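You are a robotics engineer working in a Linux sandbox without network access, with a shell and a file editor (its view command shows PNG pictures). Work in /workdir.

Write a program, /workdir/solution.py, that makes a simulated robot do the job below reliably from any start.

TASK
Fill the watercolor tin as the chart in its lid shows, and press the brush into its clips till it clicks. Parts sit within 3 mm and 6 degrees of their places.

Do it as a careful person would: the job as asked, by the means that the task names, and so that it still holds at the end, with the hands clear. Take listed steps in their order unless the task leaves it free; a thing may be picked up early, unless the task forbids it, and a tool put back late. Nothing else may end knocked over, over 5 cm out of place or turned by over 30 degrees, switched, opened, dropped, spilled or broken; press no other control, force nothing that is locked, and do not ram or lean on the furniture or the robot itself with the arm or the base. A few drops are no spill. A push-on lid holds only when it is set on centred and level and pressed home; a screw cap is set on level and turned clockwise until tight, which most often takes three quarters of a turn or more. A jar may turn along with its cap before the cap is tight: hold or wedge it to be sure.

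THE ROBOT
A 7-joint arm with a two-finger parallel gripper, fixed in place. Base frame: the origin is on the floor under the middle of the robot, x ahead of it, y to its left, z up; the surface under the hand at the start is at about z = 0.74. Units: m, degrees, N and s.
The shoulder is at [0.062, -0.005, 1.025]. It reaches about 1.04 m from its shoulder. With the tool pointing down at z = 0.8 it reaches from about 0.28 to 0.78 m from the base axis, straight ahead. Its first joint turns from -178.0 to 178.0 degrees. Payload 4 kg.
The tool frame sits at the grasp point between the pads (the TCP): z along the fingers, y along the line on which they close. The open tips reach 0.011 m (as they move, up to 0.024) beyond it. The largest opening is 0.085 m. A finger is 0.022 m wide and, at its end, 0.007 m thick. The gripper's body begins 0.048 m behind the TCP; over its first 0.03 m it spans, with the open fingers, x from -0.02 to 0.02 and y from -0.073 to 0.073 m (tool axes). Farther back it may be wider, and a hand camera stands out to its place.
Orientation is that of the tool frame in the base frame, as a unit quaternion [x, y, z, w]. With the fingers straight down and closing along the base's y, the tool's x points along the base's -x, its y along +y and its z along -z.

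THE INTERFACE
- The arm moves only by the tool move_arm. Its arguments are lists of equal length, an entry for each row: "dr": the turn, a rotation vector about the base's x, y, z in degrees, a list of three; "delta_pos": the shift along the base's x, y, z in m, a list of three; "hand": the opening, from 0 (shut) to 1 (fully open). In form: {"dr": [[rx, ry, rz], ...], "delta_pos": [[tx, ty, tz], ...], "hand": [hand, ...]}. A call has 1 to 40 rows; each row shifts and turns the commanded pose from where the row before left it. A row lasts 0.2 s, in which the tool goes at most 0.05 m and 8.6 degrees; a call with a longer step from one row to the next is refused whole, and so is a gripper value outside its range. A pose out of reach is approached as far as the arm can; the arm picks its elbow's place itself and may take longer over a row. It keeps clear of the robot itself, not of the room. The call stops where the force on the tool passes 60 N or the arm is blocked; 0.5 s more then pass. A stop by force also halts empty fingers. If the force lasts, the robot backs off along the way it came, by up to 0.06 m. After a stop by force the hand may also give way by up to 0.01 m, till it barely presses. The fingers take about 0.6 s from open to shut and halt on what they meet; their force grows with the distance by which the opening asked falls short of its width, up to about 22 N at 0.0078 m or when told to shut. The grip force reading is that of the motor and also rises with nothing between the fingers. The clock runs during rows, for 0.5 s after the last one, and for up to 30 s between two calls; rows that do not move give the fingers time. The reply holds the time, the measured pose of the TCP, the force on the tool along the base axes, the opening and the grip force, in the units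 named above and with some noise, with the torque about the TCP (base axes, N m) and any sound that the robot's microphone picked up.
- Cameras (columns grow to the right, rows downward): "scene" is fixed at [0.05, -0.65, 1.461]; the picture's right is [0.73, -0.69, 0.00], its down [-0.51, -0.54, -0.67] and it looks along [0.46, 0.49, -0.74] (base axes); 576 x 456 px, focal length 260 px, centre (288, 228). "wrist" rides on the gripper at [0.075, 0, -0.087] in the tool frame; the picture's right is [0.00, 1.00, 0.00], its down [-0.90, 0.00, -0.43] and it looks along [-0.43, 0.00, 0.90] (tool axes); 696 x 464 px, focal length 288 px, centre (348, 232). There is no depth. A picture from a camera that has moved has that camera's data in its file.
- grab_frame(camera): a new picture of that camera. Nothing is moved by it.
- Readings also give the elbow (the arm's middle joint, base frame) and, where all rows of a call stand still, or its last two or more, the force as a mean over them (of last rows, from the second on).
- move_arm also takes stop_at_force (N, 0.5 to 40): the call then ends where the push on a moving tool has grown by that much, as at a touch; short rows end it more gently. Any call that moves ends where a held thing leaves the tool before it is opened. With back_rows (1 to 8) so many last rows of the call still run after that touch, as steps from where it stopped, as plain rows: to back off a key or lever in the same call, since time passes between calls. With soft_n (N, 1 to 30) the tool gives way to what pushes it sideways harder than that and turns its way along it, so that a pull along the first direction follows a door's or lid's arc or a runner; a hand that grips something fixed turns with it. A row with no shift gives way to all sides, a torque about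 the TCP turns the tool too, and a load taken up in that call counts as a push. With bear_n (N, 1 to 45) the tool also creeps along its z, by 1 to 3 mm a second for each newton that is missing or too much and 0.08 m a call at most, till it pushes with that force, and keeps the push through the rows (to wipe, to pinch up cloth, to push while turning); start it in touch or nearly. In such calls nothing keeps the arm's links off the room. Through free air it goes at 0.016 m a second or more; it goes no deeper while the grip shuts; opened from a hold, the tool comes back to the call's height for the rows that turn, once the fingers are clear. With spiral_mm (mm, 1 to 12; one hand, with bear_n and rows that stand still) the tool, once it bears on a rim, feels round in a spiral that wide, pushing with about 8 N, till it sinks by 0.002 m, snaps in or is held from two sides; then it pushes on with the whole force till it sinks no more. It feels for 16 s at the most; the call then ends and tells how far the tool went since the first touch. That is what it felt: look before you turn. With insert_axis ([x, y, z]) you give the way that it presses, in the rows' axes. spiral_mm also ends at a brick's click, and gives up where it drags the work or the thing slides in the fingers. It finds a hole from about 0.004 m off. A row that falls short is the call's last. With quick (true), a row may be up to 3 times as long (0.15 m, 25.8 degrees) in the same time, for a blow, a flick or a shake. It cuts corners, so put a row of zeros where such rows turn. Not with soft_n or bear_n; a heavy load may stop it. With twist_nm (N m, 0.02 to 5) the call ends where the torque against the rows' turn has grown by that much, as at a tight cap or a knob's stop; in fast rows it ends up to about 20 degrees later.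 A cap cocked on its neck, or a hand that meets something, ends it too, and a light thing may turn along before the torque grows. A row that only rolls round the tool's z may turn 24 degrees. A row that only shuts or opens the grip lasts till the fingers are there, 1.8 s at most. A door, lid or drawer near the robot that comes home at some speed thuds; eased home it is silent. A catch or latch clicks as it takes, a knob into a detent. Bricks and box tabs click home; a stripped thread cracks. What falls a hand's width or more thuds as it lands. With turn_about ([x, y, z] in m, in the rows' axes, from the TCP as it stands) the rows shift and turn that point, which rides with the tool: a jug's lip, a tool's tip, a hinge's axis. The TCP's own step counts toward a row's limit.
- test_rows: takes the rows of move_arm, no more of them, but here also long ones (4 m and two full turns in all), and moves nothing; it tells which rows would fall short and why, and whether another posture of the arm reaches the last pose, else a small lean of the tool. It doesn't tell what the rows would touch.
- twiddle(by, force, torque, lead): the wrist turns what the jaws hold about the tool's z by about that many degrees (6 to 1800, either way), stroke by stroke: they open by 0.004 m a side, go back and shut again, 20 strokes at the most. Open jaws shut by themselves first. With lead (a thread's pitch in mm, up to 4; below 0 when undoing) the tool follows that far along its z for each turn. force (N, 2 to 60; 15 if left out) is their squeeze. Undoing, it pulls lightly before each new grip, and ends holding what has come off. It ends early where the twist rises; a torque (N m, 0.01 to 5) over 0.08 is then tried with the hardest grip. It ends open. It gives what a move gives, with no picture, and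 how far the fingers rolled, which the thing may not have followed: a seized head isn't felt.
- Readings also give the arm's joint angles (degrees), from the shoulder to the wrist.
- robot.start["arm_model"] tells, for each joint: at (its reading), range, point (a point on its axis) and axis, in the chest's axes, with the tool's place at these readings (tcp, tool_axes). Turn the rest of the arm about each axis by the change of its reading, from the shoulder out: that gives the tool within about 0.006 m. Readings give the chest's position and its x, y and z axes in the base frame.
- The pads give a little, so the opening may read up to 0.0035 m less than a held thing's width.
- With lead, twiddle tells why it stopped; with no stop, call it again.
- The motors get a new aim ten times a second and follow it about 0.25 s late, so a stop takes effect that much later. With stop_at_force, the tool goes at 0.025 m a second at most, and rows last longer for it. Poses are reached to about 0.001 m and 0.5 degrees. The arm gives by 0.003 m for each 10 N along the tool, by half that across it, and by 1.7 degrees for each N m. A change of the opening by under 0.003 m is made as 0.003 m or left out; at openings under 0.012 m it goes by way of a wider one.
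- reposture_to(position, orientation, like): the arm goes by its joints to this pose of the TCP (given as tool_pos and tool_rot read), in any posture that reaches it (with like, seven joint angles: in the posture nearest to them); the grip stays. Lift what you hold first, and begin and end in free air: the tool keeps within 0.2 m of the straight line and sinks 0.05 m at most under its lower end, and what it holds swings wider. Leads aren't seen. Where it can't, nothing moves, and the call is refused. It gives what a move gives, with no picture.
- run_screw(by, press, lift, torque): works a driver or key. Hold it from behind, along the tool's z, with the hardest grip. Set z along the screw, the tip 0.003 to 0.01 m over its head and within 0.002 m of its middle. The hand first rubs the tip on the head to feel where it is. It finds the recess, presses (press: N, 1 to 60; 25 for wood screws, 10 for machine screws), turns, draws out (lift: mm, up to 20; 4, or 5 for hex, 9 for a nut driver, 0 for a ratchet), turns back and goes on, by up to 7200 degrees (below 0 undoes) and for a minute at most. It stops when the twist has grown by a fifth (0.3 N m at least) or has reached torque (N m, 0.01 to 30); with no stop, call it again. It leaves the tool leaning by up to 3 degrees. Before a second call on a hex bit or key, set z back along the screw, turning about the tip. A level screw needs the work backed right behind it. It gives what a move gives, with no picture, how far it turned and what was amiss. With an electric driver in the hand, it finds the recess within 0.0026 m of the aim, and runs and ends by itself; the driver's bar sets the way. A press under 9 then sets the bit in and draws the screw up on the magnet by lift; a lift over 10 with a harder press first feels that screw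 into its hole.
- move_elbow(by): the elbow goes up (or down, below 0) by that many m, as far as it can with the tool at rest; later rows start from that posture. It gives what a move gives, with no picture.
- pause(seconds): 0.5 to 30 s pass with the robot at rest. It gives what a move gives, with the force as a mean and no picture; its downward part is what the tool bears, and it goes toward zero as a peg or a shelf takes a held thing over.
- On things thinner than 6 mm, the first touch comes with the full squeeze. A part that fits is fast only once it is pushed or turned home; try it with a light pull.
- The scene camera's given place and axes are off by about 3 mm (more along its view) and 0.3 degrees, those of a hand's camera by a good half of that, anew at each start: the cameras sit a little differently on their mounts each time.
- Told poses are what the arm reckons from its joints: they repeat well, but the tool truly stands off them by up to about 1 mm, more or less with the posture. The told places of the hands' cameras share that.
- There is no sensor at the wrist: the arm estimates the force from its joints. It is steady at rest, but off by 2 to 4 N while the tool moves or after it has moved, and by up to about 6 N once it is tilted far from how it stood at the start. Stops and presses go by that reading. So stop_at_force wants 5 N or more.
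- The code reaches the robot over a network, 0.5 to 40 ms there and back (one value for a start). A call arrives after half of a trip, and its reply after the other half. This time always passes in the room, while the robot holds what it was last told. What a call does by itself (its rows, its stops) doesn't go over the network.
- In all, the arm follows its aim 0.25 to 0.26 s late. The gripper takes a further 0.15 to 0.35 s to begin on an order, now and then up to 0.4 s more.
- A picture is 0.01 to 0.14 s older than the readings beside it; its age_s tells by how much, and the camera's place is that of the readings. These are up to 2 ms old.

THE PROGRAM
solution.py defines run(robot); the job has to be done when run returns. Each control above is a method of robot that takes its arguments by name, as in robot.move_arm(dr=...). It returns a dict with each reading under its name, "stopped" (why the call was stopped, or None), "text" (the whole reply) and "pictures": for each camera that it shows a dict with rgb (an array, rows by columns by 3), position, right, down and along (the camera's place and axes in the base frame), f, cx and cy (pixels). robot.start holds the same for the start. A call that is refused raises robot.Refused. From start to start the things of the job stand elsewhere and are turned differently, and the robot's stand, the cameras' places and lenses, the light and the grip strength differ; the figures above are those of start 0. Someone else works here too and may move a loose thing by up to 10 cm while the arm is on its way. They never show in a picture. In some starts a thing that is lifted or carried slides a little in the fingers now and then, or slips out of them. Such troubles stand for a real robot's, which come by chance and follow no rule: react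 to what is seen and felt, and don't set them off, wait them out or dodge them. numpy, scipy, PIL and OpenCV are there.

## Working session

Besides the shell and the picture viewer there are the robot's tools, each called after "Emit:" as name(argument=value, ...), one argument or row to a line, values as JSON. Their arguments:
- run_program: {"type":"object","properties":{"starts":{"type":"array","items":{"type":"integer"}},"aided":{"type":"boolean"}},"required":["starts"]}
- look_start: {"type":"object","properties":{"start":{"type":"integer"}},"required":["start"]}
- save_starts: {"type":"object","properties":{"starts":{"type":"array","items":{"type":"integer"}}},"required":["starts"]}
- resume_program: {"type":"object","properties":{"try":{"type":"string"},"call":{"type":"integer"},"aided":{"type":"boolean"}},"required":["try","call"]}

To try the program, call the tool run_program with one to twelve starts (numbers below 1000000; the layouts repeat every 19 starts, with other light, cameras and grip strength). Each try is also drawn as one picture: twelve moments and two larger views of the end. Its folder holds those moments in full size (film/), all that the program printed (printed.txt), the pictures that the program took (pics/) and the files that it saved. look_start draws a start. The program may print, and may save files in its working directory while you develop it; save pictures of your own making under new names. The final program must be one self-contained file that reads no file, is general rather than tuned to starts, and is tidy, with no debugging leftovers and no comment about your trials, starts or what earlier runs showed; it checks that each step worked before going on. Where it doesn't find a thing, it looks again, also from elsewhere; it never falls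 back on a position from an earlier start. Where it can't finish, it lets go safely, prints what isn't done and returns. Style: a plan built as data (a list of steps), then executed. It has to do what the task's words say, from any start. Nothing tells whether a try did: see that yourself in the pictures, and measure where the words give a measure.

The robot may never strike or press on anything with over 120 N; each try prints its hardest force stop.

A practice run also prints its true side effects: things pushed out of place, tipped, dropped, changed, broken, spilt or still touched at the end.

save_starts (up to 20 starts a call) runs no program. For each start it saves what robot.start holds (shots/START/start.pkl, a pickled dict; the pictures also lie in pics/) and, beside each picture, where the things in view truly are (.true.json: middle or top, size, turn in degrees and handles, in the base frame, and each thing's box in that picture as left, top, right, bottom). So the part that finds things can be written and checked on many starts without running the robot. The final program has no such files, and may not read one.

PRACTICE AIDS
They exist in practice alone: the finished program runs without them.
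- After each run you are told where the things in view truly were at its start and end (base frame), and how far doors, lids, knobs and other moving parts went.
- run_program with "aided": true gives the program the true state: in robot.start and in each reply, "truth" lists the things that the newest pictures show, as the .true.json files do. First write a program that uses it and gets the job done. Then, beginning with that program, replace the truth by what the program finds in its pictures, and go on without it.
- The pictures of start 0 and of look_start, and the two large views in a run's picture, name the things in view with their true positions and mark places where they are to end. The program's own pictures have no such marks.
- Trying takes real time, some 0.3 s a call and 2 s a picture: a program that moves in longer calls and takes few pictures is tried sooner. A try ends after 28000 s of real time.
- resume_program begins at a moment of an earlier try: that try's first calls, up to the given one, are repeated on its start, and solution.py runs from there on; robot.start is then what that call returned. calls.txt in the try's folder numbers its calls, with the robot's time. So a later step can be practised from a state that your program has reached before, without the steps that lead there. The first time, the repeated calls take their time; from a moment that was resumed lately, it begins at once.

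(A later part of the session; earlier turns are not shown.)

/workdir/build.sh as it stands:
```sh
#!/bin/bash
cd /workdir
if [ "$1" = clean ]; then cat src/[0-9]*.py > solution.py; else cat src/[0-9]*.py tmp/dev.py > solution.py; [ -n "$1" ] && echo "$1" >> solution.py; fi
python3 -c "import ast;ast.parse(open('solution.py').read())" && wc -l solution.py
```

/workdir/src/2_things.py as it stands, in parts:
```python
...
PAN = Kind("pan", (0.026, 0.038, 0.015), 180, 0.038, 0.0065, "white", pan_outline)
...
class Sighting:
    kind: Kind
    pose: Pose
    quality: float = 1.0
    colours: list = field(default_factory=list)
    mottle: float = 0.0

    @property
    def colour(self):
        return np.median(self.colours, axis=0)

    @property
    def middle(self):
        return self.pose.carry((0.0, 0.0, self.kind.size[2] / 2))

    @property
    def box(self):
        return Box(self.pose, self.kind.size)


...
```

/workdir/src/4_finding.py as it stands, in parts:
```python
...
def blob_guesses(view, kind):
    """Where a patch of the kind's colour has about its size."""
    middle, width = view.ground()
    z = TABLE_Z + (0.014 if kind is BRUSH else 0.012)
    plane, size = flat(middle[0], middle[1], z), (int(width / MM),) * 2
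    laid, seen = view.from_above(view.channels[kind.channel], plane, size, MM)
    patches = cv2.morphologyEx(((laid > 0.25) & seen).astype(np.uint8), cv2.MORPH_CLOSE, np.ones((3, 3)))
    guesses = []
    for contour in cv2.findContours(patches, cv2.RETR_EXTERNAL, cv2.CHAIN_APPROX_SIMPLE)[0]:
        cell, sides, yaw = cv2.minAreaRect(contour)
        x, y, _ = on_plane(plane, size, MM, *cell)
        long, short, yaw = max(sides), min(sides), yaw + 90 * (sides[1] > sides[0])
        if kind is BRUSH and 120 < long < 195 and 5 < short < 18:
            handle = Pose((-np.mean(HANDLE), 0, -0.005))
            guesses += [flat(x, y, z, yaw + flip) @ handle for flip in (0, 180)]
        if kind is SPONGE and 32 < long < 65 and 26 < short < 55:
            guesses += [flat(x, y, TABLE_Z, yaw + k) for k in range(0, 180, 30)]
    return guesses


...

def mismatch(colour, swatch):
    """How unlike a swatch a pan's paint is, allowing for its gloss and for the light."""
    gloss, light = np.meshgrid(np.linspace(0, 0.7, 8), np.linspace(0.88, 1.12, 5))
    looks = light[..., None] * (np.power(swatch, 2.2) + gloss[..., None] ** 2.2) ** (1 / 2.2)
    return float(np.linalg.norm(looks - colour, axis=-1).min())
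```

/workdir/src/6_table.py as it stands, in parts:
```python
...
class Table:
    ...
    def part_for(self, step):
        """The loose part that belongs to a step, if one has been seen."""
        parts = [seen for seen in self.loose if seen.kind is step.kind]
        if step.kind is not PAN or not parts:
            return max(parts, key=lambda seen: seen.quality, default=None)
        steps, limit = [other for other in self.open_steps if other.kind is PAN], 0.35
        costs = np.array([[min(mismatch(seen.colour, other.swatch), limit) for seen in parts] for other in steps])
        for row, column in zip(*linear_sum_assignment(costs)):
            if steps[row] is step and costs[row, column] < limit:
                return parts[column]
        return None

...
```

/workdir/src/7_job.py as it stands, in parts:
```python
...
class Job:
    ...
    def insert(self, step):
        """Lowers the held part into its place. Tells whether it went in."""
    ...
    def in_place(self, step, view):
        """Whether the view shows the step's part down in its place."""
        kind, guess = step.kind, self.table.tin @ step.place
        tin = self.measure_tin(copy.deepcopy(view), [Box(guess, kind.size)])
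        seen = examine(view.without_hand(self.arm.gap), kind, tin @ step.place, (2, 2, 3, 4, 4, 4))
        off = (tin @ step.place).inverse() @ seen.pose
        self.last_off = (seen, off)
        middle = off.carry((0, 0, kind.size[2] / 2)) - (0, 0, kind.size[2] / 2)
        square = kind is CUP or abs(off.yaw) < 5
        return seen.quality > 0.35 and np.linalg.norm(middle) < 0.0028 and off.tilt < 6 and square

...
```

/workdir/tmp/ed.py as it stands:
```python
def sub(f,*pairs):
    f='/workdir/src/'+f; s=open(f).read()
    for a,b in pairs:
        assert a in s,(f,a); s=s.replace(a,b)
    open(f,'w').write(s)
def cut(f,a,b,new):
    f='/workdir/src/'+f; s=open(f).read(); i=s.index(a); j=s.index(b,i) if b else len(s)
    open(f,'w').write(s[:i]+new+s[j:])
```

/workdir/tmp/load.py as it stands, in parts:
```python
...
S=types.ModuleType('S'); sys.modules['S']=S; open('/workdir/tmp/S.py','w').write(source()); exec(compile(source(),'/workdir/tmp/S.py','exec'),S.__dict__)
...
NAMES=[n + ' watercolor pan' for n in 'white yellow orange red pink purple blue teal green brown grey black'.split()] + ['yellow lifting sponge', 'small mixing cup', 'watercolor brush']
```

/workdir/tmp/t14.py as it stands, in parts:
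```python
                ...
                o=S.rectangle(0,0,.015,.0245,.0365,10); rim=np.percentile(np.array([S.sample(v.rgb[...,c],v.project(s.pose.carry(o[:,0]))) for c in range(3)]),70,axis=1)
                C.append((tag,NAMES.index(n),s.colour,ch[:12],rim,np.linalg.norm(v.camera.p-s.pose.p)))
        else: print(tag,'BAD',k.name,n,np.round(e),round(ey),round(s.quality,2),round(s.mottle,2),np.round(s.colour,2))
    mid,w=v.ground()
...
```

View /workdir/tmp/o.png

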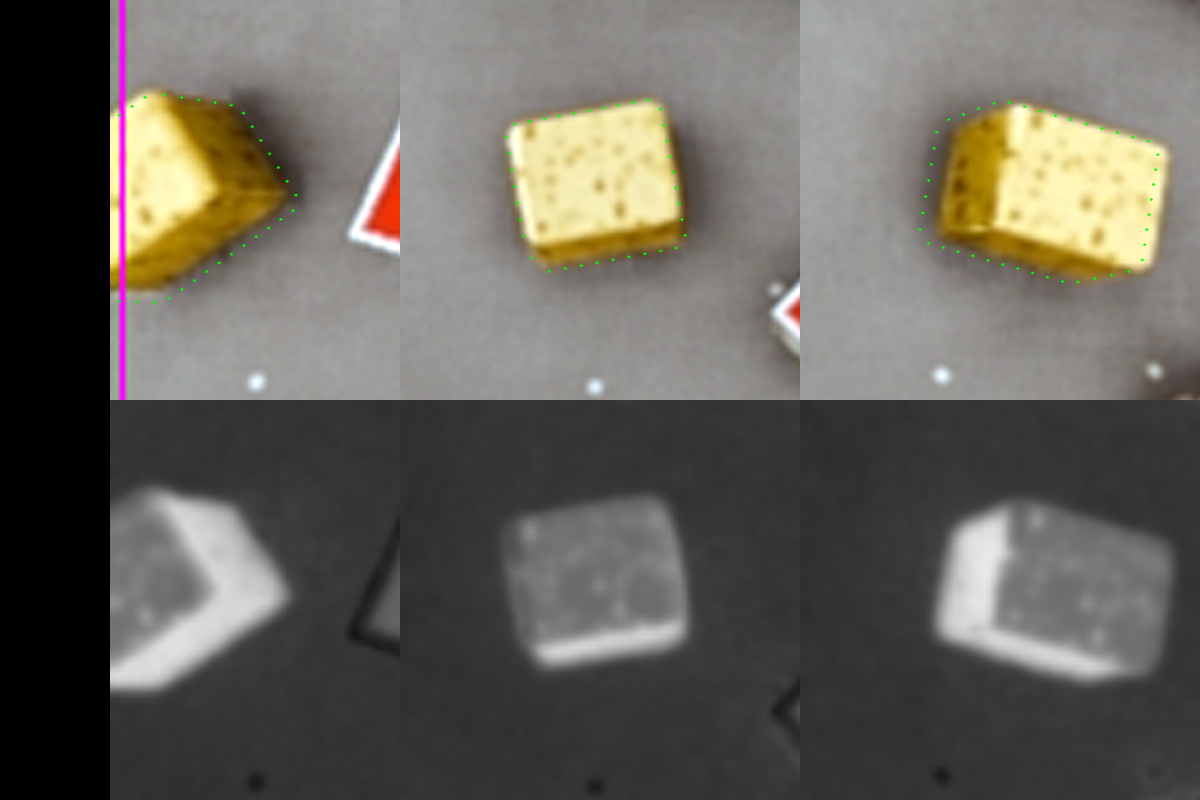

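```bash
cd /workdir/tmp && python3 - <<'E'
from ed import *
cut('4_finding.py','    patches = cv2.morphologyEx(((laid > 0.25)','        cell, sides, yaw','''    guesses, contours = [], []
    for level in (0.09, 0.25):
        patches = cv2.morphologyEx(((laid > level) & seen).astype(np.uint8), cv2.MORPH_CLOSE, np.ones((3, 3)))
        contours += cv2.findContours(patches, cv2.RETR_EXTERNAL, cv2.CHAIN_APPROX_SIMPLE)[0]
    for contour in contours:
''')
E
time python3 t14.py old 009_start0
```

```text
(7, 2) BAD pan red watercolor pan [-2.  6.] 0 0.88 0.04 [1.5  0.37 0.13]
301
real	0m46.959s
user	0m50.863s
sys	0m0.943s
```

```bash
cd /workdir/tmp && python3 - <<'E'
from ed import *
cut('4_finding.py','def mismatch(',None,'''def mismatch(colour, swatch):
    """How unlike a swatch a pan's paint is. It may be glossy, and at some cost it may lie in shade."""
    gloss, light = np.meshgrid(np.linspace(0, 0.7, 8), np.linspace(0.58, 1.12, 10))
    looks = light[..., None] * (np.power(swatch, 2.2) + gloss[..., None] ** 2.2) ** (1 / 2.2)
    return float((np.linalg.norm(looks - colour, axis=-1) + 0.6 * np.maximum(0.88 - light, 0)).min())
''')
sub('6_table.py',('''[[min(mismatch(seen.colour, other.swatch), limit) for seen in parts] for other in steps]''','''[[min(seen.unlike(other.swatch), limit) for seen in parts] for other in steps]'''),('limit = [other for other in self.open_steps if other.kind is PAN], 0.35','limit = [other for other in self.open_steps if other.kind is PAN], 0.5'))
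sub('2_things.py',('''    @property
    def colour(self):
        return np.median(self.colours, axis=0)
''','''    def unlike(self, swatch):
        return np.percentile([mismatch(colour, swatch) for colour in self.colours], 30)
'''))
sub('7_job.py',('np.linalg.norm(middle) < 0.0028 and off.tilt < 6','np.linalg.norm(middle[:2]) < 0.0022 and abs(middle[2]) < 0.0042 and off.tilt < 6.5'))
E
sed -i 's/s\.colour,/s.colours[0],/; s/np.round(s.colour,2)/np.round(s.colours[0],2)/' t14.py
python3 - <<'E'
import sys; sys.path.insert(0,'/workdir/tmp')
from load import *
d=pickle.load(open('/workdir/tmp/col.pkl','rb'))
own=[];mar=[]
for tag,i,c,chart,rim,dist in d:
    m=[S.mismatch(c,s) for s in chart]; o=m[i]; m[i]=9; own.append(o); mar.append(min(m)-o)
    if o>.3 or mar[-1]<.1: print(tag,NAMES[i],round(o,2),round(mar[-1],2),NAMES[int(np.argmin(m))],round(dist,2))
E
cd /workdir && ./build.sh
```

```text
(4, 0) grey watercolor pan 0.02 0.1 white watercolor pan 0.54
(4, 2) grey watercolor pan 0.02 0.1 white watercolor pan 0.34
('009_start0', 17) yellow watercolor pan 0.73 -0.24 orange watercolor pan 0.2
('009_start0', 20) orange watercolor pan 0.42 -0.05 brown watercolor pan 0.21
('009_start0', 22) orange watercolor pan 0.38 0.06 red watercolor pan 0.2
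('009_start0', 48) grey watercolor pan 0.11 0.01 black watercolor pan 0.2
1296 solution.py
```

```bash
cd /workdir/tmp && python3 - <<'E'
from ed import *
cut('4_finding.py','def mismatch(',None,'''def mismatch(colour, swatch):
    """How unlike a swatch a pan's paint is. Gloss pales it; shade darkens it and makes it more vivid."""
    glossy = [(swatch ** 2.2 + gloss ** 2.2) ** (1 / 2.2) for gloss in np.linspace(0, 0.7, 8)]
    deepest = min(2.2, swatch.max() / (np.ptp(swatch) + 1e-6))
    vivid = [swatch.max() - k * (swatch.max() - swatch) for k in np.linspace(1, deepest, 5)]
    light = np.linspace(0.58, 1.12, 10)[:, None]
    misses = np.linalg.norm(light[..., None] * np.array(glossy + vivid) - colour, axis=-1)
    return float((misses + 0.6 * np.maximum(0.88 - light, 0)).min())
''')
E
python3 - <<'E'
import sys; sys.path.insert(0,'/workdir/tmp')
from load import *
d=pickle.load(open('/workdir/tmp/col.pkl','rb'))
own=[];mar=[]
for tag,i,c,chart,rim,dist in d:
    m=[S.mismatch(c,s) for s in chart]; o=m[i]; m[i]=9; own.append(o); mar.append(min(m)-o)
    if o>.2 or mar[-1]<.1: print(tag,NAMES[i],round(o,2),round(mar[-1],2),NAMES[int(np.argmin(m))],round(dist,2))
E
cd /workdir && sed -i 's/if other.kind is PAN\], 0.5/if other.kind is PAN], 0.35/' src/6_table.py && ./build.sh
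```

```text
(0, 0) yellow watercolor pan 0.21 0.3 grey watercolor pan 0.43
(4, 0) grey watercolor pan 0.02 0.1 white watercolor pan 0.54
(4, 2) grey watercolor pan 0.02 0.1 white watercolor pan 0.34
('009_start0', 42) green watercolor pan 0.2 0.12 black watercolor pan 0.2
('009_start0', 48) grey watercolor pan 0.11 0.01 black watercolor pan 0.2
1299 solution.py
```

Emit:
run_program(
  starts=[19,20,21,22,23,24],
  aided=true,
)

```text
start 19: the program ran to its end; ended at 447 s after 334 calls; force stops 0; side effects: none; picture: runs/010_start19/film.png
truly, at the start (base frame, m): watercolor tin middle [0.585, -0.035, 0.75], turned -88.0 degrees; teal watercolor pan middle [0.414, -0.097, 0.747], turned 72.0 degrees; red watercolor pan middle [0.579, 0.171, 0.747], turned 151.0 degrees; black watercolor pan middle [0.638, 0.24, 0.747], turned -134.0 degrees; yellow watercolor pan middle [0.451, 0.11, 0.747], turned -16.0 degrees; pink watercolor pan middle [0.671, 0.422, 0.747], turned -110.0 degrees; brown watercolor pan middle [0.718, 0.172, 0.747], turned -120.0 degrees; green watercolor pan middle [0.556, -0.454, 0.747], turned 20.0 degrees; white watercolor pan middle [0.535, -0.26, 0.747], turned 19.0 degrees; purple watercolor pan middle [0.454, -0.395, 0.747], turned -76.0 degrees; orange watercolor pan middle [0.827, -0.228, 0.747], turned -141.0 degrees; grey watercolor pan middle [0.656, -0.228, 0.747], turned -32.0 degrees; blue watercolor pan middle [0.586, -0.356, 0.747], turned 36.0 degrees; small mixing cup middle [0.388, -0.366, 0.749], turned -96.0 degrees; yellow lifting sponge middle [0.542, 0.238, 0.749], turned 97.0 degrees; watercolor brush middle [0.715, -0.376, 0.754], turned -77.0 degrees
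truly, at the end (base frame, m): watercolor tin middle [0.584, -0.035, 0.75], turned -88.0 degrees; teal watercolor pan middle [0.539, 0.047, 0.753], turned 93.0 degrees; red watercolor pan middle [0.624, -0.02, 0.753], turned 93.0 degrees; black watercolor pan middle [0.546, -0.094, 0.753], turned 92.0 degrees; yellow watercolor pan middle [0.621, 0.05, 0.753], turned 92.0 degrees; pink watercolor pan middle [0.626, -0.055, 0.753], turned 92.0 degrees; brown watercolor pan middle [0.542, -0.024, 0.753], turned -87.0 degrees; green watercolor pan middle [0.541, 0.011, 0.753], turned -88.0 degrees; white watercolor pan middle [0.619, 0.085, 0.753], turned 92.0 degrees; purple watercolor pan middle [0.627, -0.09, 0.753], turned -87.0 degrees; orange watercolor pan middle [0.623, 0.015, 0.753], turned 92.0 degrees; grey watercolor pan middle [0.544, -0.059, 0.753], turned -87.0 degrees; blue watercolor pan middle [0.538, 0.081, 0.753], turned 92.0 degrees; small mixing cup middle [0.63, -0.144, 0.754], turned -137.0 degrees; yellow lifting sponge middle [0.547, -0.148, 0.754], turned -88.0 degrees; watercolor brush middle [0.582, -0.005, 0.757], turned -88.0 degrees

start 20: the program ran to its end; ended at 20 s after 18 calls; force stops 0; side effects: none; picture: runs/010_start20/film.png
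truly, at the start (base frame, m): watercolor tin middle [0.585, -0.05, 0.75], turned -90.0 degrees; teal watercolor pan middle [0.428, 0.098, 0.747], turned -166.0 degrees; red watercolor pan middle [0.726, 0.149, 0.747], turned -120.0 degrees; black watercolor pan middle [0.751, 0.359, 0.747], turned 147.0 degrees; yellow watercolor pan middle [0.592, 0.259, 0.747], turned 65.0 degrees; pink watercolor pan middle [0.543, 0.472, 0.747], turned 168.0 degrees; brown watercolor pan middle [0.397, 0.009, 0.747], turned 35.0 degrees; green watercolor pan middle [0.46, -0.178, 0.747], turned 44.0 degrees; white watercolor pan middle [0.566, -0.446, 0.747], turned 173.0 degrees; purple watercolor pan middle [0.464, -0.256, 0.747], turned -50.0 degrees; orange watercolor pan middle [0.67, -0.252, 0.747], turned -136.0 degrees; grey watercolor pan middle [0.566, -0.24, 0.747], turned -33.0 degrees; blue watercolor pan middle [0.563, -0.386, 0.747], turned 130.0 degrees; small mixing cup middle [0.756, -0.241, 0.749], turned -17.0 degrees; yellow lifting sponge middle [0.739, 0.218, 0.749], turned 115.0 degrees; watercolor brush middle [0.715, -0.379, 0.754], turned -105.0 degrees
truly, at the end (base frame, m): watercolor tin middle [0.585, -0.05, 0.75], turned -90.0 degrees; teal watercolor pan middle [0.428, 0.098, 0.747], turned -166.0 degrees; red watercolor pan middle [0.726, 0.149, 0.747], turned -120.0 degrees; black watercolor pan middle [0.751, 0.359, 0.747], turned 147.0 degrees; yellow watercolor pan middle [0.592, 0.259, 0.747], turned 65.0 degrees; pink watercolor pan middle [0.543, 0.472, 0.747], turned 168.0 degrees; brown watercolor pan middle [0.397, 0.009, 0.747], turned 35.0 degrees; green watercolor pan middle [0.46, -0.178, 0.747], turned 44.0 degrees;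 white watercolor pan middle [0.566, -0.446, 0.747], turned 173.0 degrees; purple watercolor pan middle [0.464, -0.256, 0.747], turned -50.0 degrees; orange watercolor pan middle [0.67, -0.252, 0.747], turned -136.0 degrees; grey watercolor pan middle [0.566, -0.24, 0.747], turned -33.0 degrees; blue watercolor pan middle [0.563, -0.386, 0.747], turned 130.0 degrees; small mixing cup middle [0.756, -0.241, 0.749], turned -17.0 degrees; yellow lifting sponge middle [0.739, 0.218, 0.749], turned 115.0 degrees; watercolor brush middle [0.715, -0.379, 0.754], turned -105.0 degrees
EXC ey
    self.arm.follow(swing([self.arm.polar(), to_polar(lookout(*stop, height))], 0.045))
    ~~~~~~~~~~~~~~~^^^^^^^^^^^^^^^^^^^^^^^^^^^^^^^^^^^^^^^^^^^^^^^^^^^^^^^^^^^^^^^^^^^^
  File "solution.py", line 707, in follow
    raise Setback("the arm fell short")
<run_path>.Setback: the arm fell short

start 21: the program ran to its end; ended at 709 s after 477 calls; force stops 0; side effects: none; picture: runs/010_start21/film.png
truly, at the start (base frame, m): watercolor tin middle [0.597, 0.182, 0.75], turned -87.0 degrees; teal watercolor pan middle [0.596, 0.63, 0.747], turned -89.0 degrees; red watercolor pan middle [0.707, 0.675, 0.747], turned 58.0 degrees; black watercolor pan middle [0.463, 0.571, 0.747], turned -133.0 degrees; yellow watercolor pan middle [0.49, 0.374, 0.747], turned 49.0 degrees; pink watercolor pan middle [0.52, 0.445, 0.747], turned -134.0 degrees; brown watercolor pan middle [0.652, 0.372, 0.747], turned 165.0 degrees; green watercolor pan middle [0.37, 0.083, 0.747], turned 59.0 degrees; white watercolor pan middle [0.792, -0.197, 0.747], turned 61.0 degrees; purple watercolor pan middle [0.571, -0.146, 0.747], turned -65.0 degrees; orange watercolor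 pan middle [0.468, 0.102, 0.747], turned 95.0 degrees; grey watercolor pan middle [0.381, -0.074, 0.747], turned -137.0 degrees; blue watercolor pan middle [0.556, -0.056, 0.747], turned -160.0 degrees; small mixing cup middle [0.774, -0.017, 0.749], turned -145.0 degrees; yellow lifting sponge middle [0.68, 0.499, 0.749], turned -105.0 degrees; watercolor brush middle [0.723, -0.125, 0.754], turned -89.0 degrees
truly, at the end (base frame, m): watercolor tin middle [0.598, 0.182, 0.75], turned -86.0 degrees; teal watercolor pan middle [0.553, 0.262, 0.753], turned -86.0 degrees; red watercolor pan middle [0.638, 0.198, 0.753], turned 93.0 degrees; black watercolor pan middle [0.561, 0.122, 0.753], turned -86.0 degrees; yellow watercolor pan middle [0.634, 0.268, 0.753], turned 94.0 degrees; pink watercolor pan middle [0.641, 0.163, 0.753], turned -86.0 degrees; brown watercolor pan middle [0.557, 0.192, 0.753], turned -86.0 degrees; green watercolor pan middle [0.555, 0.228, 0.753], turned 94.0 degrees; white watercolor pan middle [0.632, 0.302, 0.753], turned 94.0 degrees; purple watercolor pan middle [0.643, 0.128, 0.753], turned 94.0 degrees; orange watercolor pan middle [0.636, 0.233, 0.753], turned 93.0 degrees; grey watercolor pan middle [0.559, 0.158, 0.753], turned -86.0 degrees; blue watercolor pan middle [0.55, 0.297, 0.753], turned -86.0 degrees; small mixing cup middle [0.646, 0.074, 0.754], turned -52.0 degrees; yellow lifting sponge middle [0.564, 0.07, 0.757], turned -87.0 degrees; watercolor brush middle [0.596, 0.212, 0.757], turned -86.0 degrees

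start 22: the program ran to its end; ended at 461 s after 343 calls; force stops 0; side effects: none; picture: runs/010_start22/film.png
truly, at the start (base frame, m): watercolor tin middle [0.598, 0.038, 0.75], turned -82.0 degrees; teal watercolor pan middle [0.617, 0.526, 0.747], turned -139.0 degrees; red watercolor pan middle [0.63, 0.276, 0.747], turned 145.0 degrees; black watercolor pan middle [0.588, 0.335, 0.747], turned 88.0 degrees; yellow watercolor pan middle [0.423, 0.215, 0.747], turned -84.0 degrees; pink watercolor pan middle [0.623, 0.465, 0.747], turned -39.0 degrees; brown watercolor pan middle [0.545, 0.281, 0.747], turned -44.0 degrees; green watercolor pan middle [0.438, 0.026, 0.747], turned -29.0 degrees; white watercolor pan middle [0.647, -0.177, 0.747], turned 101.0 degrees; purple watercolor pan middle [0.893, -0.059, 0.747], turned -38.0 degrees; orange watercolor pan middle [0.636, -0.295, 0.747], turned 120.0 degrees; grey watercolor pan middle [0.457, -0.06, 0.747], turned -81.0 degrees; blue watercolor pan middle [0.554, -0.386, 0.747], turned 49.0 degrees; small mixing cup middle [0.517, -0.285, 0.749], turned -81.0 degrees; yellow lifting sponge middle [0.484, 0.4, 0.749], turned 36.0 degrees; watercolor brush middle [0.729, -0.297, 0.754], turned -78.0 degrees
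truly, at the end (base frame, m): watercolor tin middle [0.597, 0.038, 0.75], turned -82.0 degrees; teal watercolor pan middle [0.544, 0.114, 0.753], turned -82.0 degrees; red watercolor pan middle [0.636, 0.057, 0.753], turned 98.0 degrees; black watercolor pan middle [0.565, -0.025, 0.753], turned -82.0 degrees; yellow watercolor pan middle [0.625, 0.126, 0.753], turned -82.0 degrees; pink watercolor pan middle [0.641, 0.022, 0.753], turned -82.0 degrees; brown watercolor pan middle [0.555, 0.045, 0.753], turned -82.0 degrees; green watercolor pan middle [0.549, 0.08, 0.753], turned 99.0 degrees; white watercolor pan middle [0.62, 0.161, 0.753], turned -82.0 degrees; purple watercolor pan middle [0.646, -0.012, 0.753], turned -81.0 degrees; orange watercolor pan middle [0.631, 0.092, 0.753], turned -82.0 degrees; grey watercolor pan middle [0.56, 0.01, 0.753], turned -82.0 degrees; blue watercolor pan middle [0.539, 0.149, 0.753], turned 98.0 degrees; small mixing cup middle [0.654, -0.066, 0.754], turned -129.0 degrees; yellow lifting sponge middle [0.573, -0.078, 0.754], turned -82.0 degrees; watercolor brush middle [0.593, 0.068, 0.757], turned -82.0 degrees

start 23: the program ran to its end; ended at 1124 s after 833 calls; force stops 0; side effects: none; picture: runs/010_start23/film.png
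truly, at the start (base frame, m): watercolor tin middle [0.61, 0.247, 0.75], turned -88.0 degrees; teal watercolor pan middle [0.698, 0.599, 0.747], turned 180.0 degrees; red watercolor pan middle [0.521, 0.508, 0.747], turned -33.0 degrees; black watercolor pan middle [0.402, 0.357, 0.747], turned -28.0 degrees; yellow watercolor pan middle [0.693, 0.47, 0.747], turned 167.0 degrees; pink watercolor pan middle [0.439, 0.253, 0.747], turned -90.0 degrees; brown watercolor pan middle [0.585, 0.468, 0.747], turned 115.0 degrees; green watercolor pan middle [0.414, 0.173, 0.747], turned -19.0 degrees; white watercolor pan middle [0.811, 0.093, 0.747], turned -81.0 degrees; purple watercolor pan middle [0.497, -0.153, 0.747], turned -120.0 degrees; orange watercolor pan middle [0.463, 0.093, 0.747], turned -65.0 degrees; grey watercolor pan middle [0.572, -0.042, 0.747], turned 78.0 degrees; blue watercolor pan middle [0.616, -0.259, 0.747], turned 126.0 degrees; small mixing cup middle [0.561, 0.022, 0.749], turned 24.0 degrees; yellow lifting sponge middle [0.628, 0.705, 0.749], turned -100.0 degrees; watercolor brush middle [0.763, -0.051, 0.754], turned -120.0 degrees
truly, at the end (base frame, m): watercolor tin middle [0.611, 0.247, 0.75], turned -88.0 degrees; teal watercolor pan middle [0.567, 0.329, 0.753], turned -88.0 degrees; red watercolor pan middle [0.651, 0.262, 0.753], turned 92.0 degrees; black watercolor pan middle [0.572, 0.189, 0.753], turned 92.0 degrees; yellow watercolor pan middle [0.649, 0.332, 0.753], turned -88.0 degrees; pink watercolor pan middle [0.653, 0.227, 0.753], turned -88.0 degrees; brown watercolor pan middle [0.57, 0.259, 0.753], turned 92.0 degrees; green watercolor pan middle [0.569, 0.294, 0.753], turned 92.0 degrees; white watercolor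 pan middle [0.648, 0.367, 0.753], turned -88.0 degrees; purple watercolor pan middle [0.654, 0.192, 0.753], turned -88.0 degrees; orange watercolor pan middle [0.65, 0.297, 0.753], turned 92.0 degrees; grey watercolor pan middle [0.515, -0.019, 0.747], turned 80.0 degrees; blue watercolor pan middle [0.566, 0.364, 0.753], turned -88.0 degrees; small mixing cup middle [0.656, 0.138, 0.754], turned 116.0 degrees; yellow lifting sponge middle [0.576, 0.14, 0.76], turned -62.0 degrees; watercolor brush middle [0.61, 0.284, 0.757], turned -88.0 degrees
truly, parts that move: watercolor tin lid turns from 0 (shut) to 180 (open) degrees: 180 at the start, 180 to 180 on the way, 180 at the end
Not done: the sponge; it is not to be found.
Not done: the brush; it does not click.

start 24: the program ran to its end; ended at 656 s after 444 calls; force stops 0; side effects: none; picture: runs/010_start24/film.png
truly, at the start (base frame, m): watercolor tin middle [0.498, 0.068, 0.75], turned 93.0 degrees; teal watercolor pan middle [0.729, 0.143, 0.747], turned 161.0 degrees; red watercolor pan middle [0.691, 0.322, 0.747], turned 121.0 degrees; black watercolor pan middle [0.635, 0.439, 0.747], turned 61.0 degrees; yellow watercolor pan middle [0.577, 0.287, 0.747], turned -91.0 degrees; pink watercolor pan middle [0.425, 0.35, 0.747], turned -114.0 degrees; brown watercolor pan middle [0.529, 0.551, 0.747], turned 80.0 degrees; green watercolor pan middle [0.774, -0.013, 0.747], turned 97.0 degrees; white watercolor pan middle [0.611, -0.294, 0.747], turned -120.0 degrees; purple watercolor pan middle [0.548, -0.118, 0.747], turned 67.0 degrees; orange watercolor pan middle [0.584, -0.354, 0.747], turned 112.0 degrees; grey watercolor pan middle [0.847, -0.152, 0.747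], turned 130.0 degrees; blue watercolor pan middle [0.621, -0.096, 0.747], turned 69.0 degrees; small mixing cup middle [0.492, -0.22, 0.749], turned -67.0 degrees; yellow lifting sponge middle [0.484, 0.329, 0.749], turned -97.0 degrees; watercolor brush middle [0.71, -0.265, 0.754], turned -81.0 degrees
truly, at the end (base frame, m): watercolor tin middle [0.499, 0.069, 0.75], turned 93.0 degrees; teal watercolor pan middle [0.544, -0.012, 0.753], turned 93.0 degrees; red watercolor pan middle [0.459, 0.053, 0.753], turned 93.0 degrees; black watercolor pan middle [0.536, 0.129, 0.753], turned 93.0 degrees; yellow watercolor pan middle [0.462, -0.016, 0.753], turned 94.0 degrees; pink watercolor pan middle [0.457, 0.088, 0.753], turned -87.0 degrees; brown watercolor pan middle [0.54, 0.058, 0.753], turned 93.0 degrees; green watercolor pan middle [0.543, 0.023, 0.753], turned -87.0 degrees; white watercolor pan middle [0.464, -0.051, 0.753], turned 93.0 degrees; purple watercolor pan middle [0.455, 0.123, 0.753], turned 93.0 degrees; orange watercolor pan middle [0.46, 0.019, 0.753], turned -87.0 degrees; grey watercolor pan middle [0.538, 0.093, 0.753], turned -87.0 degrees; blue watercolor pan middle [0.546, -0.046, 0.753], turned -86.0 degrees; small mixing cup middle [0.451, 0.178, 0.754], turned 57.0 degrees; yellow lifting sponge middle [0.533, 0.183, 0.754], turned -86.0 degrees; watercolor brush middle [0.5, 0.039, 0.757], turned 94.0 degrees
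```

```bash
cd /workdir && tail -3 runs/010_start20/moves.txt; grep -h "survey" runs/010_*/log.txt | cut -c1-200; for s in 19 21 22 24; do echo "--- $s"; grep -E "SETBACK|SEARCH|ASIDE|joints|heard|snap|END|False" runs/010_start$s/log.txt | cut -c1-190 | head -40; done
```

```text
14 16.4 8 [0.5671, 0.1309, 0.9595] [156.6, -26.5, 131.1, 104.3, 33.9, 39.4, -26.5] 0.0853 0.0 [0.0, -1.3, -0.4]
16 18.3 7 [0.438, 0.3586, 0.9596] [175.5, -35.4, 110.3, 105.1, 52.7, 48.7, -42.9] 0.0853 0.1 [-0.3, -0.9, -0.4]
18 19.6 4 [0.4625, 0.4119, 0.9561] [175.4, -53.8, 92.6, 108.0, 85.9, 59.3, -63.9] 0.0853 0.2 [-0.1, -0.3, -0.2]
[27 t28 p13] survey tin [584.2 -34.3 740. ] [-87.6   0.    0. ] cal [-0.   0.2 -7.5] [ 0.   0.  -0.1] [139. 119.  99.] loose 15 missing []
    plan = job.survey()
  File "solution.py", line 1003, in survey
[27 t29 p13] survey tin [597.1 180.8 740. ] [-86.9   0.    0. ] cal [-0.7  0.3 -2.9] [ 0.2  0.  -0. ] [123. 102.  87.] loose 15 missing []
[27 t29 p13] survey tin [597.1  38.1 740. ] [-81.6   0.    0. ] cal [-0.6  1.4  0.4] [0.1 0.  0. ] [145. 136. 125.] loose 15 missing []
[27 t28 p13] survey tin [609.6 246.  740. ] [-88.4   0.    0. ] cal [-1.8 -0.8 -2.7] [-0.2 -0.  -0.1] [160. 149. 136.] loose 16 missing []
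[27 t28 p13] survey tin [497.8  67.8 740. ] [93.2  0.   0. ] cal [ 0.1 -0.   0.3] [ 0.   0.  -0.1] [94. 84. 76.] loose 15 missing []
--- 19
[65 t94 p20]   ASIDE
[136 t192 p31]   SETBACK the arm was stopped: stopped in row 9: the held thing left the tool; the commanded pose is now the measured one
[138 t195 p31]   SEARCH [ 0.57242583 -0.24160386  0.77262265]
[278 t377 p54]   seen [541.5 238.6 749.5] 97.0 q 0.96 truth ([0.542, 0.238, 0.749], 97.0, 0) mis False
[293 t398 p57]   seen [ 388.4 -366.3  749.2] -1.2 q 0.96 truth ([0.388, -0.366, 0.749], -96.0, 0) mis False
[311 t420 p61]   seen [ 714.3 -375.8  754.4] -77.3 q 0.97 truth ([0.715, -0.376, 0.754], -77.0, 11) mis False
[329 t440 p62]     move_arm STOP None snap [-4.8, 1.2, 11.2] [0.5837, -0.0045, 0.7768]
[334 t447 p63] END cpu 21.648033421
--- 21
[35 t51 p14]   ASIDE
[103 t142 p25]   ASIDE
[104 t146 p25]     joints [30.5, 44.6, -3.7, 126.2, 22.0, -36.3, -1.7] [0.3172, 0.1451, 1.3251]
[106 t147 p26]     joints [31.5, 45.6, -3.4, 124.6, 21.0, -33.8, -2.0] [0.3191, 0.152, 1.3203]
[107 t149 p26]     joints [32.1, 48.9, -2.6, 124.4, 20.0, -37.1, -0.8] [0.3309, 0.1639, 1.3019]
[108 t150 p26]     joints [32.0, 48.9, -2.7, 124.3, 20.1, -36.5, -0.9] [0.3321, 0.1641, 1.3011]
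[109 t151 p26]     joints [28.8, 37.9, -7.1, 124.1, 23.3, -25.0, -4.7] [0.2882, 0.1198, 1.3569]
[186 t255 p39]   ASIDE
[281 t382 p56]   seen [680.  498.1 749.6] 75.5 q 0.77 truth ([0.68, 0.499, 0.749], -105.0, 0) mis False
[286 t390 p56]   ASIDE
[294 t398 p58]   seen [597.7 389.4 749.2] 73.1 q 0.71 truth ([0.598, 0.39, 0.749], -107.0, 0) mis False
[311 t421 p60]   in_place False [-0.3 -0.6 -1. ] [-0.2  8.7  0.5] q 0.77 truth ([0.561, 0.069, 0.754], -87.0, 0)
[311 t421 p60]   SETBACK it does not sit in its place
[313 t422 p60]   SEARCH [0.56061132 0.0686869  0.74512827]
[320 t441 p63]   seen [559.6  68.3 749.6] 93.0 q 0.67 truth ([0.561, 0.069, 0.754], -87.0, 0) mis False
[325 t457 p63]   SETBACK the arm was stopped: stopped in row 3: the held thing left the tool; the commanded pose is now the measured one
[328 t461 p63]   SEARCH [0.55949382 0.06804017 0.77267856]
[337 t481 p67]   SEARCH [0.56661215 0.07324915 0.74922453]
[346 t500 p71]   SEARCH [0.56625426 0.07321913 0.74933265]
[359 t526 p77]   SEARCH [0.56116655 0.07041544 0.74959929]
[368 t544 p81]   SETBACK it does not stay where it is seen
[370 t547 p81]   SEARCH [0.55949382 0.06804017 0.77267856]
[379 t566 p85]   SEARCH [0.56669677 0.07357471 0.74931553]
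[390 t581 p90]   SEARCH [0.57413931 0.05884053 0.74916185]
[403 t606 p96]   seen [562.1  70.4 749.4] 106.2 q 0.6 truth ([0.566, 0.07, 0.759], -74.0, 15) mis False
[409 t623 p96]   ASIDE
[419 t635 p99]   seen [487.4  61.2 749.4] 86.5 q 0.92 truth ([0.488, 0.061, 0.749], -93.0, 0) mis False
[437 t657 p102]   seen [774.4 -17.6 749.1] 0.4 q 0.79 truth ([0.774, -0.017, 0.749], -145.0, 0) mis False
[452 t679 p105]   seen [ 723.  -125.4  754.3] -89.3 q 0.78 truth ([0.723, -0.125, 0.754], -89.0, 12) mis False
[472 t702 p106]     move_arm STOP None snap [-3.1, -2.4, 12.1] [0.5967, 0.2113, 0.7791]
[477 t708 p107] END cpu 126.972557389
--- 22
[105 t148 p26]   SETBACK the jaws closed on nothing
[107 t151 p26]   SEARCH [0.62285056 0.46525106 0.74875956]
[117 t164 p28]   ASIDE
[151 t208 p33]   ASIDE
[286 t390 p56]   seen [483.6 399.5 748.7] 35.1 q 0.62 truth ([0.484, 0.4, 0.749], 36.0, 0) mis False
[306 t415 p59]   seen [ 517.  -284.6  749.1] -2.6 q 0.8 truth ([0.517, -0.285, 0.749], -81.0, 0) mis False
[326 t438 p62]   seen [ 728.5 -296.6  754.3] -78.3 q 0.67 truth ([0.729, -0.297, 0.754], -78.0, 11) mis False
[338 t454 p63]     move_arm STOP None snap [-1.5, -1.2, 6.7] [0.593, 0.0703, 0.7794]
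[343 t461 p64] END cpu 19.867531678
--- 24
[44 t66 p17]   SEARCH [0.57710648 0.28610938 0.74764973]
[49 t74 p19]   SEARCH [0.57661619 0.28663107 0.74810481]
[248 t331 p51]   ASIDE
[289 t386 p59]   seen [483.6 328.3 749.2] 82.7 q 0.85 truth ([0.484, 0.329, 0.749], -97.0, 0) mis False
[311 t410 p61]   in_place False [0.5 0.4 0.1] [-0.2 -8.6  0.1] q 0.84 truth ([0.532, 0.182, 0.754], -87.0, 0)
[311 t410 p61]   SETBACK it does not sit in its place
[313 t412 p61]   SEARCH [0.53209274 0.18162821 0.74710064]
[320 t430 p64]   seen [529.5 180.3 748.9] 92.3 q 0.69 truth ([0.532, 0.182, 0.754], -87.0, 0) mis False
[325 t446 p64]   SETBACK the arm was stopped: stopped in row 3: the held thing left the tool; the commanded pose is now the measured one
[328 t450 p64]   SEARCH [0.5293403  0.17972623 0.77132437]
[335 t467 p67]   seen [530.6 180.8 749.5] 94.2 q 0.65 truth ([0.533, 0.182, 0.754], -85.0, 0) mis False
[340 t484 p67]   SETBACK the arm was stopped: stopped in row 3: the held thing left the tool; the commanded pose is now the measured one
[343 t488 p67]   SEARCH [0.53099097 0.18067216 0.7744649 ]
[356 t524 p73]   SEARCH [0.53144022 0.18181763 0.7492062 ]
[361 t538 p75]   seen [530.3 177.6 749.1] 113.6 q 0.61 truth ([0.534, 0.182, 0.76], -66.0, 0) mis False
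[367 t557 p75]   ASIDE
[377 t568 p78]   seen [546.  269.9 749.2] 103.8 q 0.94 truth ([0.546, 0.27, 0.749], -76.0, 0) mis False
[396 t591 p81]   seen [ 492.1 -219.8  749.2] 43.3 q 1.0 truth ([0.492, -0.22, 0.749], -67.0, 0) mis False
[403 t599 p81]   SETBACK the arm was stopped: stopped in row 3: the held thing left the tool; the commanded pose is now the measured one
[406 t604 p81]   SEARCH [ 0.49266178 -0.21966629  0.77335525]
[411 t608 p83]   seen [ 497.4 -216.3  749.2] -0.2 q 1.0 truth ([0.497, -0.216, 0.749], -66.0, 0) mis False
[428 t633 p86]   seen [ 709.5 -265.3  754.2] -80.7 q 0.7 truth ([0.71, -0.265, 0.754], -81.0, 11) mis False
[439 t650 p87]     move_arm STOP None snap [-3.4, -0.9, 7.7] [0.5005, 0.039, 0.7798]
[444 t656 p88] END cpu 103.87749183
```

```bash
cd /workdir && grep -E "==|SETBACK|SEARCH|ASIDE|joints|snap|END|in_place|left|slip" runs/010_start23/log.txt | cut -c1-190 | head -100
```

```text
[27 t28 p13] == white watercolor pan
[35 t50 p14]   SETBACK the jaws closed on nothing
[37 t53 p14] == white watercolor pan
[37 t53 p14]   SEARCH [0.81131937 0.09255256 0.74849802]
[39 t58 p14]     joints [8.5, 32.9, 2.8, 110.1, 25.9, -4.6, -26.0] [0.287, 0.0292, 1.378]
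[46 t69 p16]     move_arm STOP stopped in row 1: the held thing left the tool; the commanded pose is now the measured one None [-0.2, -0.1, -1.8] [0.8269, 0.0943, 0.7784]
[46 t69 p16]   SETBACK the jaws closed on nothing
[48 t71 p16] == white watercolor pan
[48 t71 p16]   SEARCH [0.82896799 0.09489099 0.74839623]
[50 t76 p16]     joints [11.7, 33.6, 7.1, 111.4, 24.5, -9.3, -25.6] [0.29, 0.042, 1.3748]
[58 t86 p18]   ASIDE
[88 t124 p22]   in_place True [-0.7  0.4  1.8] [ 0.2 -0.6 -0.3] q 0.66 truth ([0.647, 0.367, 0.753], -88.0, 0)
[88 t124 p22] == yellow watercolor pan
[95 t133 p23]   ASIDE
[117 t163 p27]   in_place True [-0.1  0.1  2.5] [-0.3 -2.6  0. ] q 1.0 truth ([0.648, 0.331, 0.753], -88.0, 0)
[117 t163 p27] == orange watercolor pan
[135 t189 p30]   in_place True [-0.3  0.1  2.1] [-0.1 -1.2  1.2] q 1.0 truth ([0.649, 0.297, 0.753], 92.0, 0)
[135 t189 p30] == red watercolor pan
[149 t210 p33]   in_place True [-0.6 -0.4  1.7] [ 0.  -0.5 -0. ] q 1.0 truth ([0.65, 0.262, 0.753], 92.0, 0)
[149 t210 p33] == pink watercolor pan
[166 t231 p36]   in_place True [-0.3 -0.2  2.3] [ 0.  -2.2 -0.1] q 1.0 truth ([0.651, 0.227, 0.753], -88.0, 0)
[166 t231 p36] == purple watercolor pan
[185 t256 p39]   in_place True [-0.4  0.   1.8] [-0.4 -0.7  0. ] q 1.0 truth ([0.652, 0.192, 0.753], -88.0, 0)
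[185 t256 p39] == blue watercolor pan
[201 t282 p42]   in_place True [0.1 0.3 2.6] [ 0.  -2.4  0. ] q 1.0 truth ([0.565, 0.364, 0.753], -88.0, 0)
[201 t282 p42] == teal watercolor pan
[208 t294 p43]   ASIDE
[212 t301 p44]     joints [89.1, 55.8, 44.5, 114.8, 34.7, -0.3, -99.7] [0.0729, 0.3501, 1.258]
[213 t302 p44]     joints [89.1, 55.8, 44.5, 114.8, 34.7, -0.3, -99.7] [0.0729, 0.3501, 1.258]
[231 t324 p47]   in_place True [-0.2 -0.1  2.3] [ 0.4 -1.5 -0.1] q 1.0 truth ([0.566, 0.329, 0.753], -88.0, 0)
[231 t324 p47] == green watercolor pan
[257 t357 p51]   in_place True [-0.5  0.4  2.5] [-0.  -0.9 -0.1] q 1.0 truth ([0.567, 0.294, 0.753], 92.0, 0)
[257 t357 p51] == brown watercolor pan
[271 t374 p54]   in_place True [-0.3  0.   1.7] [ 0.  -1.2  0.1] q 1.0 truth ([0.568, 0.259, 0.753], 92.0, 0)
[271 t374 p54] == grey watercolor pan
[290 t398 p57]   in_place True [-1.1  1.3 -0.4] [-1.3  2.5 -1.2] q 0.39 truth ([0.515, -0.019, 0.747], 80.0, 0)
[290 t398 p57] == black watercolor pan
[307 t422 p60]   in_place True [ 0.1 -0.1  1.2] [-0.  -1.6  0. ] q 1.0 truth ([0.57, 0.189, 0.753], 92.0, 0)
[307 t422 p60] == yellow lifting sponge
[314 t434 p61]   ASIDE
[315 t438 p61]     joints [-1.4, 54.1, -39.7, 121.9, 23.0, -17.4, 34.7] [0.3978, -0.0151, 1.2749]
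[317 t439 p62]     joints [-0.1, 54.8, -38.3, 121.4, 22.6, -17.5, 34.9] [0.402, -0.007, 1.2701]
[318 t441 p62]     joints [1.1, 57.6, -36.4, 121.1, 23.0, -20.2, 36.1] [0.4129, 0.0, 1.2529]
[319 t442 p62]     joints [1.0, 57.6, -36.3, 121.1, 23.0, -20.2, 36.1] [0.4129, 0.0, 1.2529]
[320 t444 p62]     joints [-3.6, 48.6, -43.9, 121.2, 22.2, -10.7, 31.7] [0.3721, -0.0269, 1.3062]
[334 t462 p65]   in_place False [-0.1 -0.5 -0.9] [0.5 8.1 1.1] q 0.75 truth ([0.572, 0.135, 0.754], -88.0, 0)
[334 t462 p65]   SETBACK it does not sit in its place
[336 t464 p65] == yellow lifting sponge
[336 t464 p65]   SEARCH [0.57157525 0.13387933 0.7459428 ]
[349 t499 p68]     move_arm STOP stopped in row 3: the held thing left the tool; the commanded pose is now the measured one None [-1.3, 0.5, -1.7] [0.5695, 0.1332, 0.8054]
[349 t499 p68]   SETBACK the arm was stopped: stopped in row 3: the held thing left the tool; the commanded pose is now the measured one
[352 t504 p68] == yellow lifting sponge
[352 t504 p68]   SEARCH [0.56983779 0.13333181 0.77245191]
[361 t523 p72]   SEARCH [0.5767175  0.14011636 0.74939177]
[371 t546 p76]     joints [34.4, 46.4, 22.6, 140.5, 1.2, -60.4, -27.3] [0.3159, 0.1689, 1.3129]
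[372 t546 p77]   SEARCH [0.58537799 0.12771503 0.74924985]
[373 t548 p77]     joints [34.5, 46.5, 22.5, 140.5, 1.1, -60.4, -27.3] [0.3159, 0.1689, 1.3129]
[381 t567 p81]   SEARCH [0.57564793 0.14033056 0.74929195]
[394 t603 p87]   SETBACK it does not stay where it is seen
[396 t605 p87] == yellow lifting sponge
[396 t605 p87]   SEARCH [0.56983779 0.13333181 0.77245191]
[406 t629 p91]     joints [46.4, 56.4, 37.0, 142.9, 1.9, -71.4, -40.8] [0.308, 0.251, 1.2551]
[413 t649 p92]     move_arm STOP stopped in row 1: the held thing left the tool; the commanded pose is now the measured one None [-0.2, -0.8, 0.4] [0.5794, 0.1357, 0.7749]
[414 t650 p92]   ASIDE
[439 t680 p96]   in_place False [-2.1  0.1  5.2] [ 0.2 -2.1  0.3] q 1.0 truth ([0.574, 0.137, 0.758], -88.0, 10)
[439 t680 p96]   SETBACK it does not sit in its place
[441 t682 p96] == yellow lifting sponge
[441 t682 p96]   SEARCH [0.57402701 0.13513353 0.74565642]
[448 t700 p99]   SEARCH [0.57650615 0.13259511 0.74945723]
[461 t734 p102]     move_arm STOP stopped in row 2: the held thing left the tool; the commanded pose is now the measured one None [0.5, 0.0, -1.3] [0.5703, 0.1367, 0.7999]
[461 t734 p102]   SETBACK the arm was stopped: stopped in row 2: the held thing left the tool; the commanded pose is now the measured one
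[464 t738 p102] == yellow lifting sponge
[464 t738 p102]   SEARCH [0.5704669  0.13676503 0.76712921]
[497 t777 p118]   SETBACK it is not to be found
[499 t779 p118] == small mixing cup
[518 t802 p121]   in_place True [0.1 0.4 0.5] [-0.  -1.6  1.1] q 0.91 truth ([0.656, 0.138, 0.754], 116.0, 0)
[518 t802 p121] == watercolor brush
[565 t852 p124]   SETBACK it does not click
[567 t854 p124] == watercolor brush
[567 t854 p124]   SEARCH [0.60959899 0.27705858 0.75264987]
[620 t907 p127]   SETBACK it does not click
[622 t909 p127] == watercolor brush
[622 t909 p127]   SEARCH [0.60965123 0.27695025 0.75348141]
[670 t958 p130]   SETBACK it does not click
[672 t960 p130] == watercolor brush
[672 t960 p130]   SEARCH [0.60953143 0.27730668 0.75230625]
[723 t1012 p133]   SETBACK it does not click
[725 t1014 p133] == watercolor brush
[725 t1014 p133]   SEARCH [0.60967822 0.27693161 0.75283669]
[777 t1066 p136]   SETBACK it does not click
[779 t1067 p136] == watercolor brush
[779 t1067 p136]   SEARCH [0.60984002 0.27726572 0.75210402]
[830 t1119 p139]   SETBACK it does not click
[833 t1124 p139] END cpu 179.953210288
```

```bash
cd /workdir && L=runs/010_start23/log.txt; sed -n '1,22p' $L | cut -c1-200; echo ...; grep -n "grey w" $L; awk '/== grey/,/== black/' $L | cut -c1-200; awk '/== watercolor brush/{n++} n==1' $L | cut -c1-200; head -3 runs/010_start20/moves.txt
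```

```text
[27 t28 p13] survey tin [609.6 246.  740. ] [-88.4   0.    0. ] cal [-1.8 -0.8 -2.7] [-0.2 -0.  -0.1] [160. 149. 136.] loose 16 missing []
[27 t28 p13] == white watercolor pan
[27 t28 p13]   grasp [180, 0, 12, 0, 0, 0.006] r 0.756 room 4.5 cpu 0.1
[29 t42 p14]   seen [811.3  92.6 748.5] 98.8 q 0.69 truth ([0.811, 0.093, 0.747], -81.0, 0) mis 0.01
[29 t42 p14]   grasp [180, 0, 12, 0, 0, 0.006] r 0.756 room 5.4 cpu 0.1
[34 t48 p14]   lower -0.9 drift [-0.3 -0.7] F 0.1
[35 t50 p14]   SETBACK the jaws closed on nothing
[37 t53 p14] == white watercolor pan
[37 t53 p14]   SEARCH [0.81131937 0.09255256 0.74849802]
[39 t58 p14]     joints [8.5, 32.9, 2.8, 110.1, 25.9, -4.6, -26.0] [0.287, 0.0292, 1.378]
[40 t58 p15]   grasp [180, 0, 12, 0, 0, 0.006] r 0.774 room 6.1 cpu 0.1
[42 t62 p16]   seen [829.   94.9 748.4] 98.4 q 0.7 truth ([0.829, 0.096, 0.747], -81.0, 0) mis 0.02
[42 t62 p16]   grasp [180, 0, 12, 0, 0, 0.006] r 0.773 room 6.1 cpu 0.1
[45 t67 p16]   lower -0.4 drift [-0.4 -0.4] F -1.6
[46 t69 p16]     move_arm STOP stopped in row 1: the held thing left the tool; the commanded pose is now the measured one None [-0.2, -0.1, -1.8] [0.8269, 0.0943, 0.7784]
[46 t69 p16]   SETBACK the jaws closed on nothing
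[48 t71 p16] == white watercolor pan
[48 t71 p16]   SEARCH [0.82896799 0.09489099 0.74839623]
[50 t76 p16]     joints [11.7, 33.6, 7.1, 111.4, 24.5, -9.3, -25.6] [0.29, 0.042, 1.3748]
[51 t76 p17]   grasp [270, 16, 0, 0, 0, 0.006] r 0.791 room 2.4 cpu 0.0
[53 t79 p18]   seen [846.8  97.6 748.5] 97.4 q 0.76 truth ([0.847, 0.098, 0.747], -82.0, 0) mis 0.03
[53 t79 p18]   grasp [270, 16, 0, 0, 0, 0.006] r 0.791 room 2.8 cpu 0.0
...
129:[271 t374 p54] == grey watercolor pan
[271 t374 p54] == grey watercolor pan
[271 t374 p54]   grasp [0, 0, 0, 0, 0, 0.006] r 0.51 room 24.9 cpu 0.0
[273 t377 p55]   seen [571.8 -41.7 748.6] 78.1 q 1.0 truth ([0.572, -0.042, 0.747], 78.0, 0) mis 0.03
[273 t377 p55]   grasp [0, 0, 0, 0, 0, 0.006] r 0.511 room 24.6 cpu 0.0
[276 t381 p55]   lower -0.3 drift [-0.5  0.4] F 0.6
[280 t387 p56]   held change [0. 0. 0.] [0. 0. 0.] gap 0.0 mid [568.9 223.2 779.9] truth ([0.515, -0.019, 0.747], 80.0, 0)
[287 t395 p56]   lower -0.1 drift [-0.7  0.2] F -0.8
[290 t398 p57]   in_place True [-1.1  1.3 -0.4] [-1.3  2.5 -1.2] q 0.39 truth ([0.515, -0.019, 0.747], 80.0, 0)
[290 t398 p57] == black watercolor pan
[518 t802 p121] == watercolor brush
[518 t802 p121]   grasp [180, 0, 0, 0, 0, 0.006] r 0.575 room 831.5 cpu 0.0
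[520 t806 p122]   grasp [180, 0, 0, 0, 0, 0.006] r 0.702 room 137.0 cpu 0.0
[522 t810 p123]   seen [763.3 -50.8 754.3] -120.3 q 0.8 truth ([0.763, -0.051, 0.754], -120.0, 11) mis False
[522 t810 p123]   grasp [180, 0, 0, 0, 0, 0.006] r 0.703 room 137.0 cpu 0.0
[526 t815 p123]   lower -0.4 drift [-0.5  0.5] F 0.8
[530 t821 p124]   held change [ 3.6 -0.1 -4.2] [-0.  -1.5  0. ] gap 0.0095 mid [608.6 272.6 774.3] truth ([0.608, 0.276, 0.778], -88.0, 12)
[533 t825 p124]   lower -0.4 drift [-0.  -0.2] F -1.2
[550 t840 p124]     move_arm STOP stopped in row 6: the force on the tool changed by as much as was asked; the commanded pose now lies on the row's line, as far along as the tool got None [-3.5, 0.9, 
[550 t840 p124]   lower 1.3 drift [ 0.7 -0.2] F 1.8
[565 t852 p124]   SETBACK it does not click
1 1.2 1 [0.4601, -0.004, 1.0497] [127.7, -48.6, 76.3, 92.5, 47.6, 98.4, 131.3] 0.0853 0.1 [-0.1, 0.0, 0.1]
2 5.4 18 [0.3247, 0.2873, 0.9751] [175.4, -20.5, 116.0, 108.6, 22.7, 58.8, -20.4] 0.0853 0.0 [0.0, -1.9, 0.1]
4 7.2 6 [0.4397, 0.1029, 0.9748] [145.1, -20.0, 118.7, 108.1, 21.5, 58.5, -18.8] 0.0853 0.0 [-0.1, -0.3, 0.4]
```

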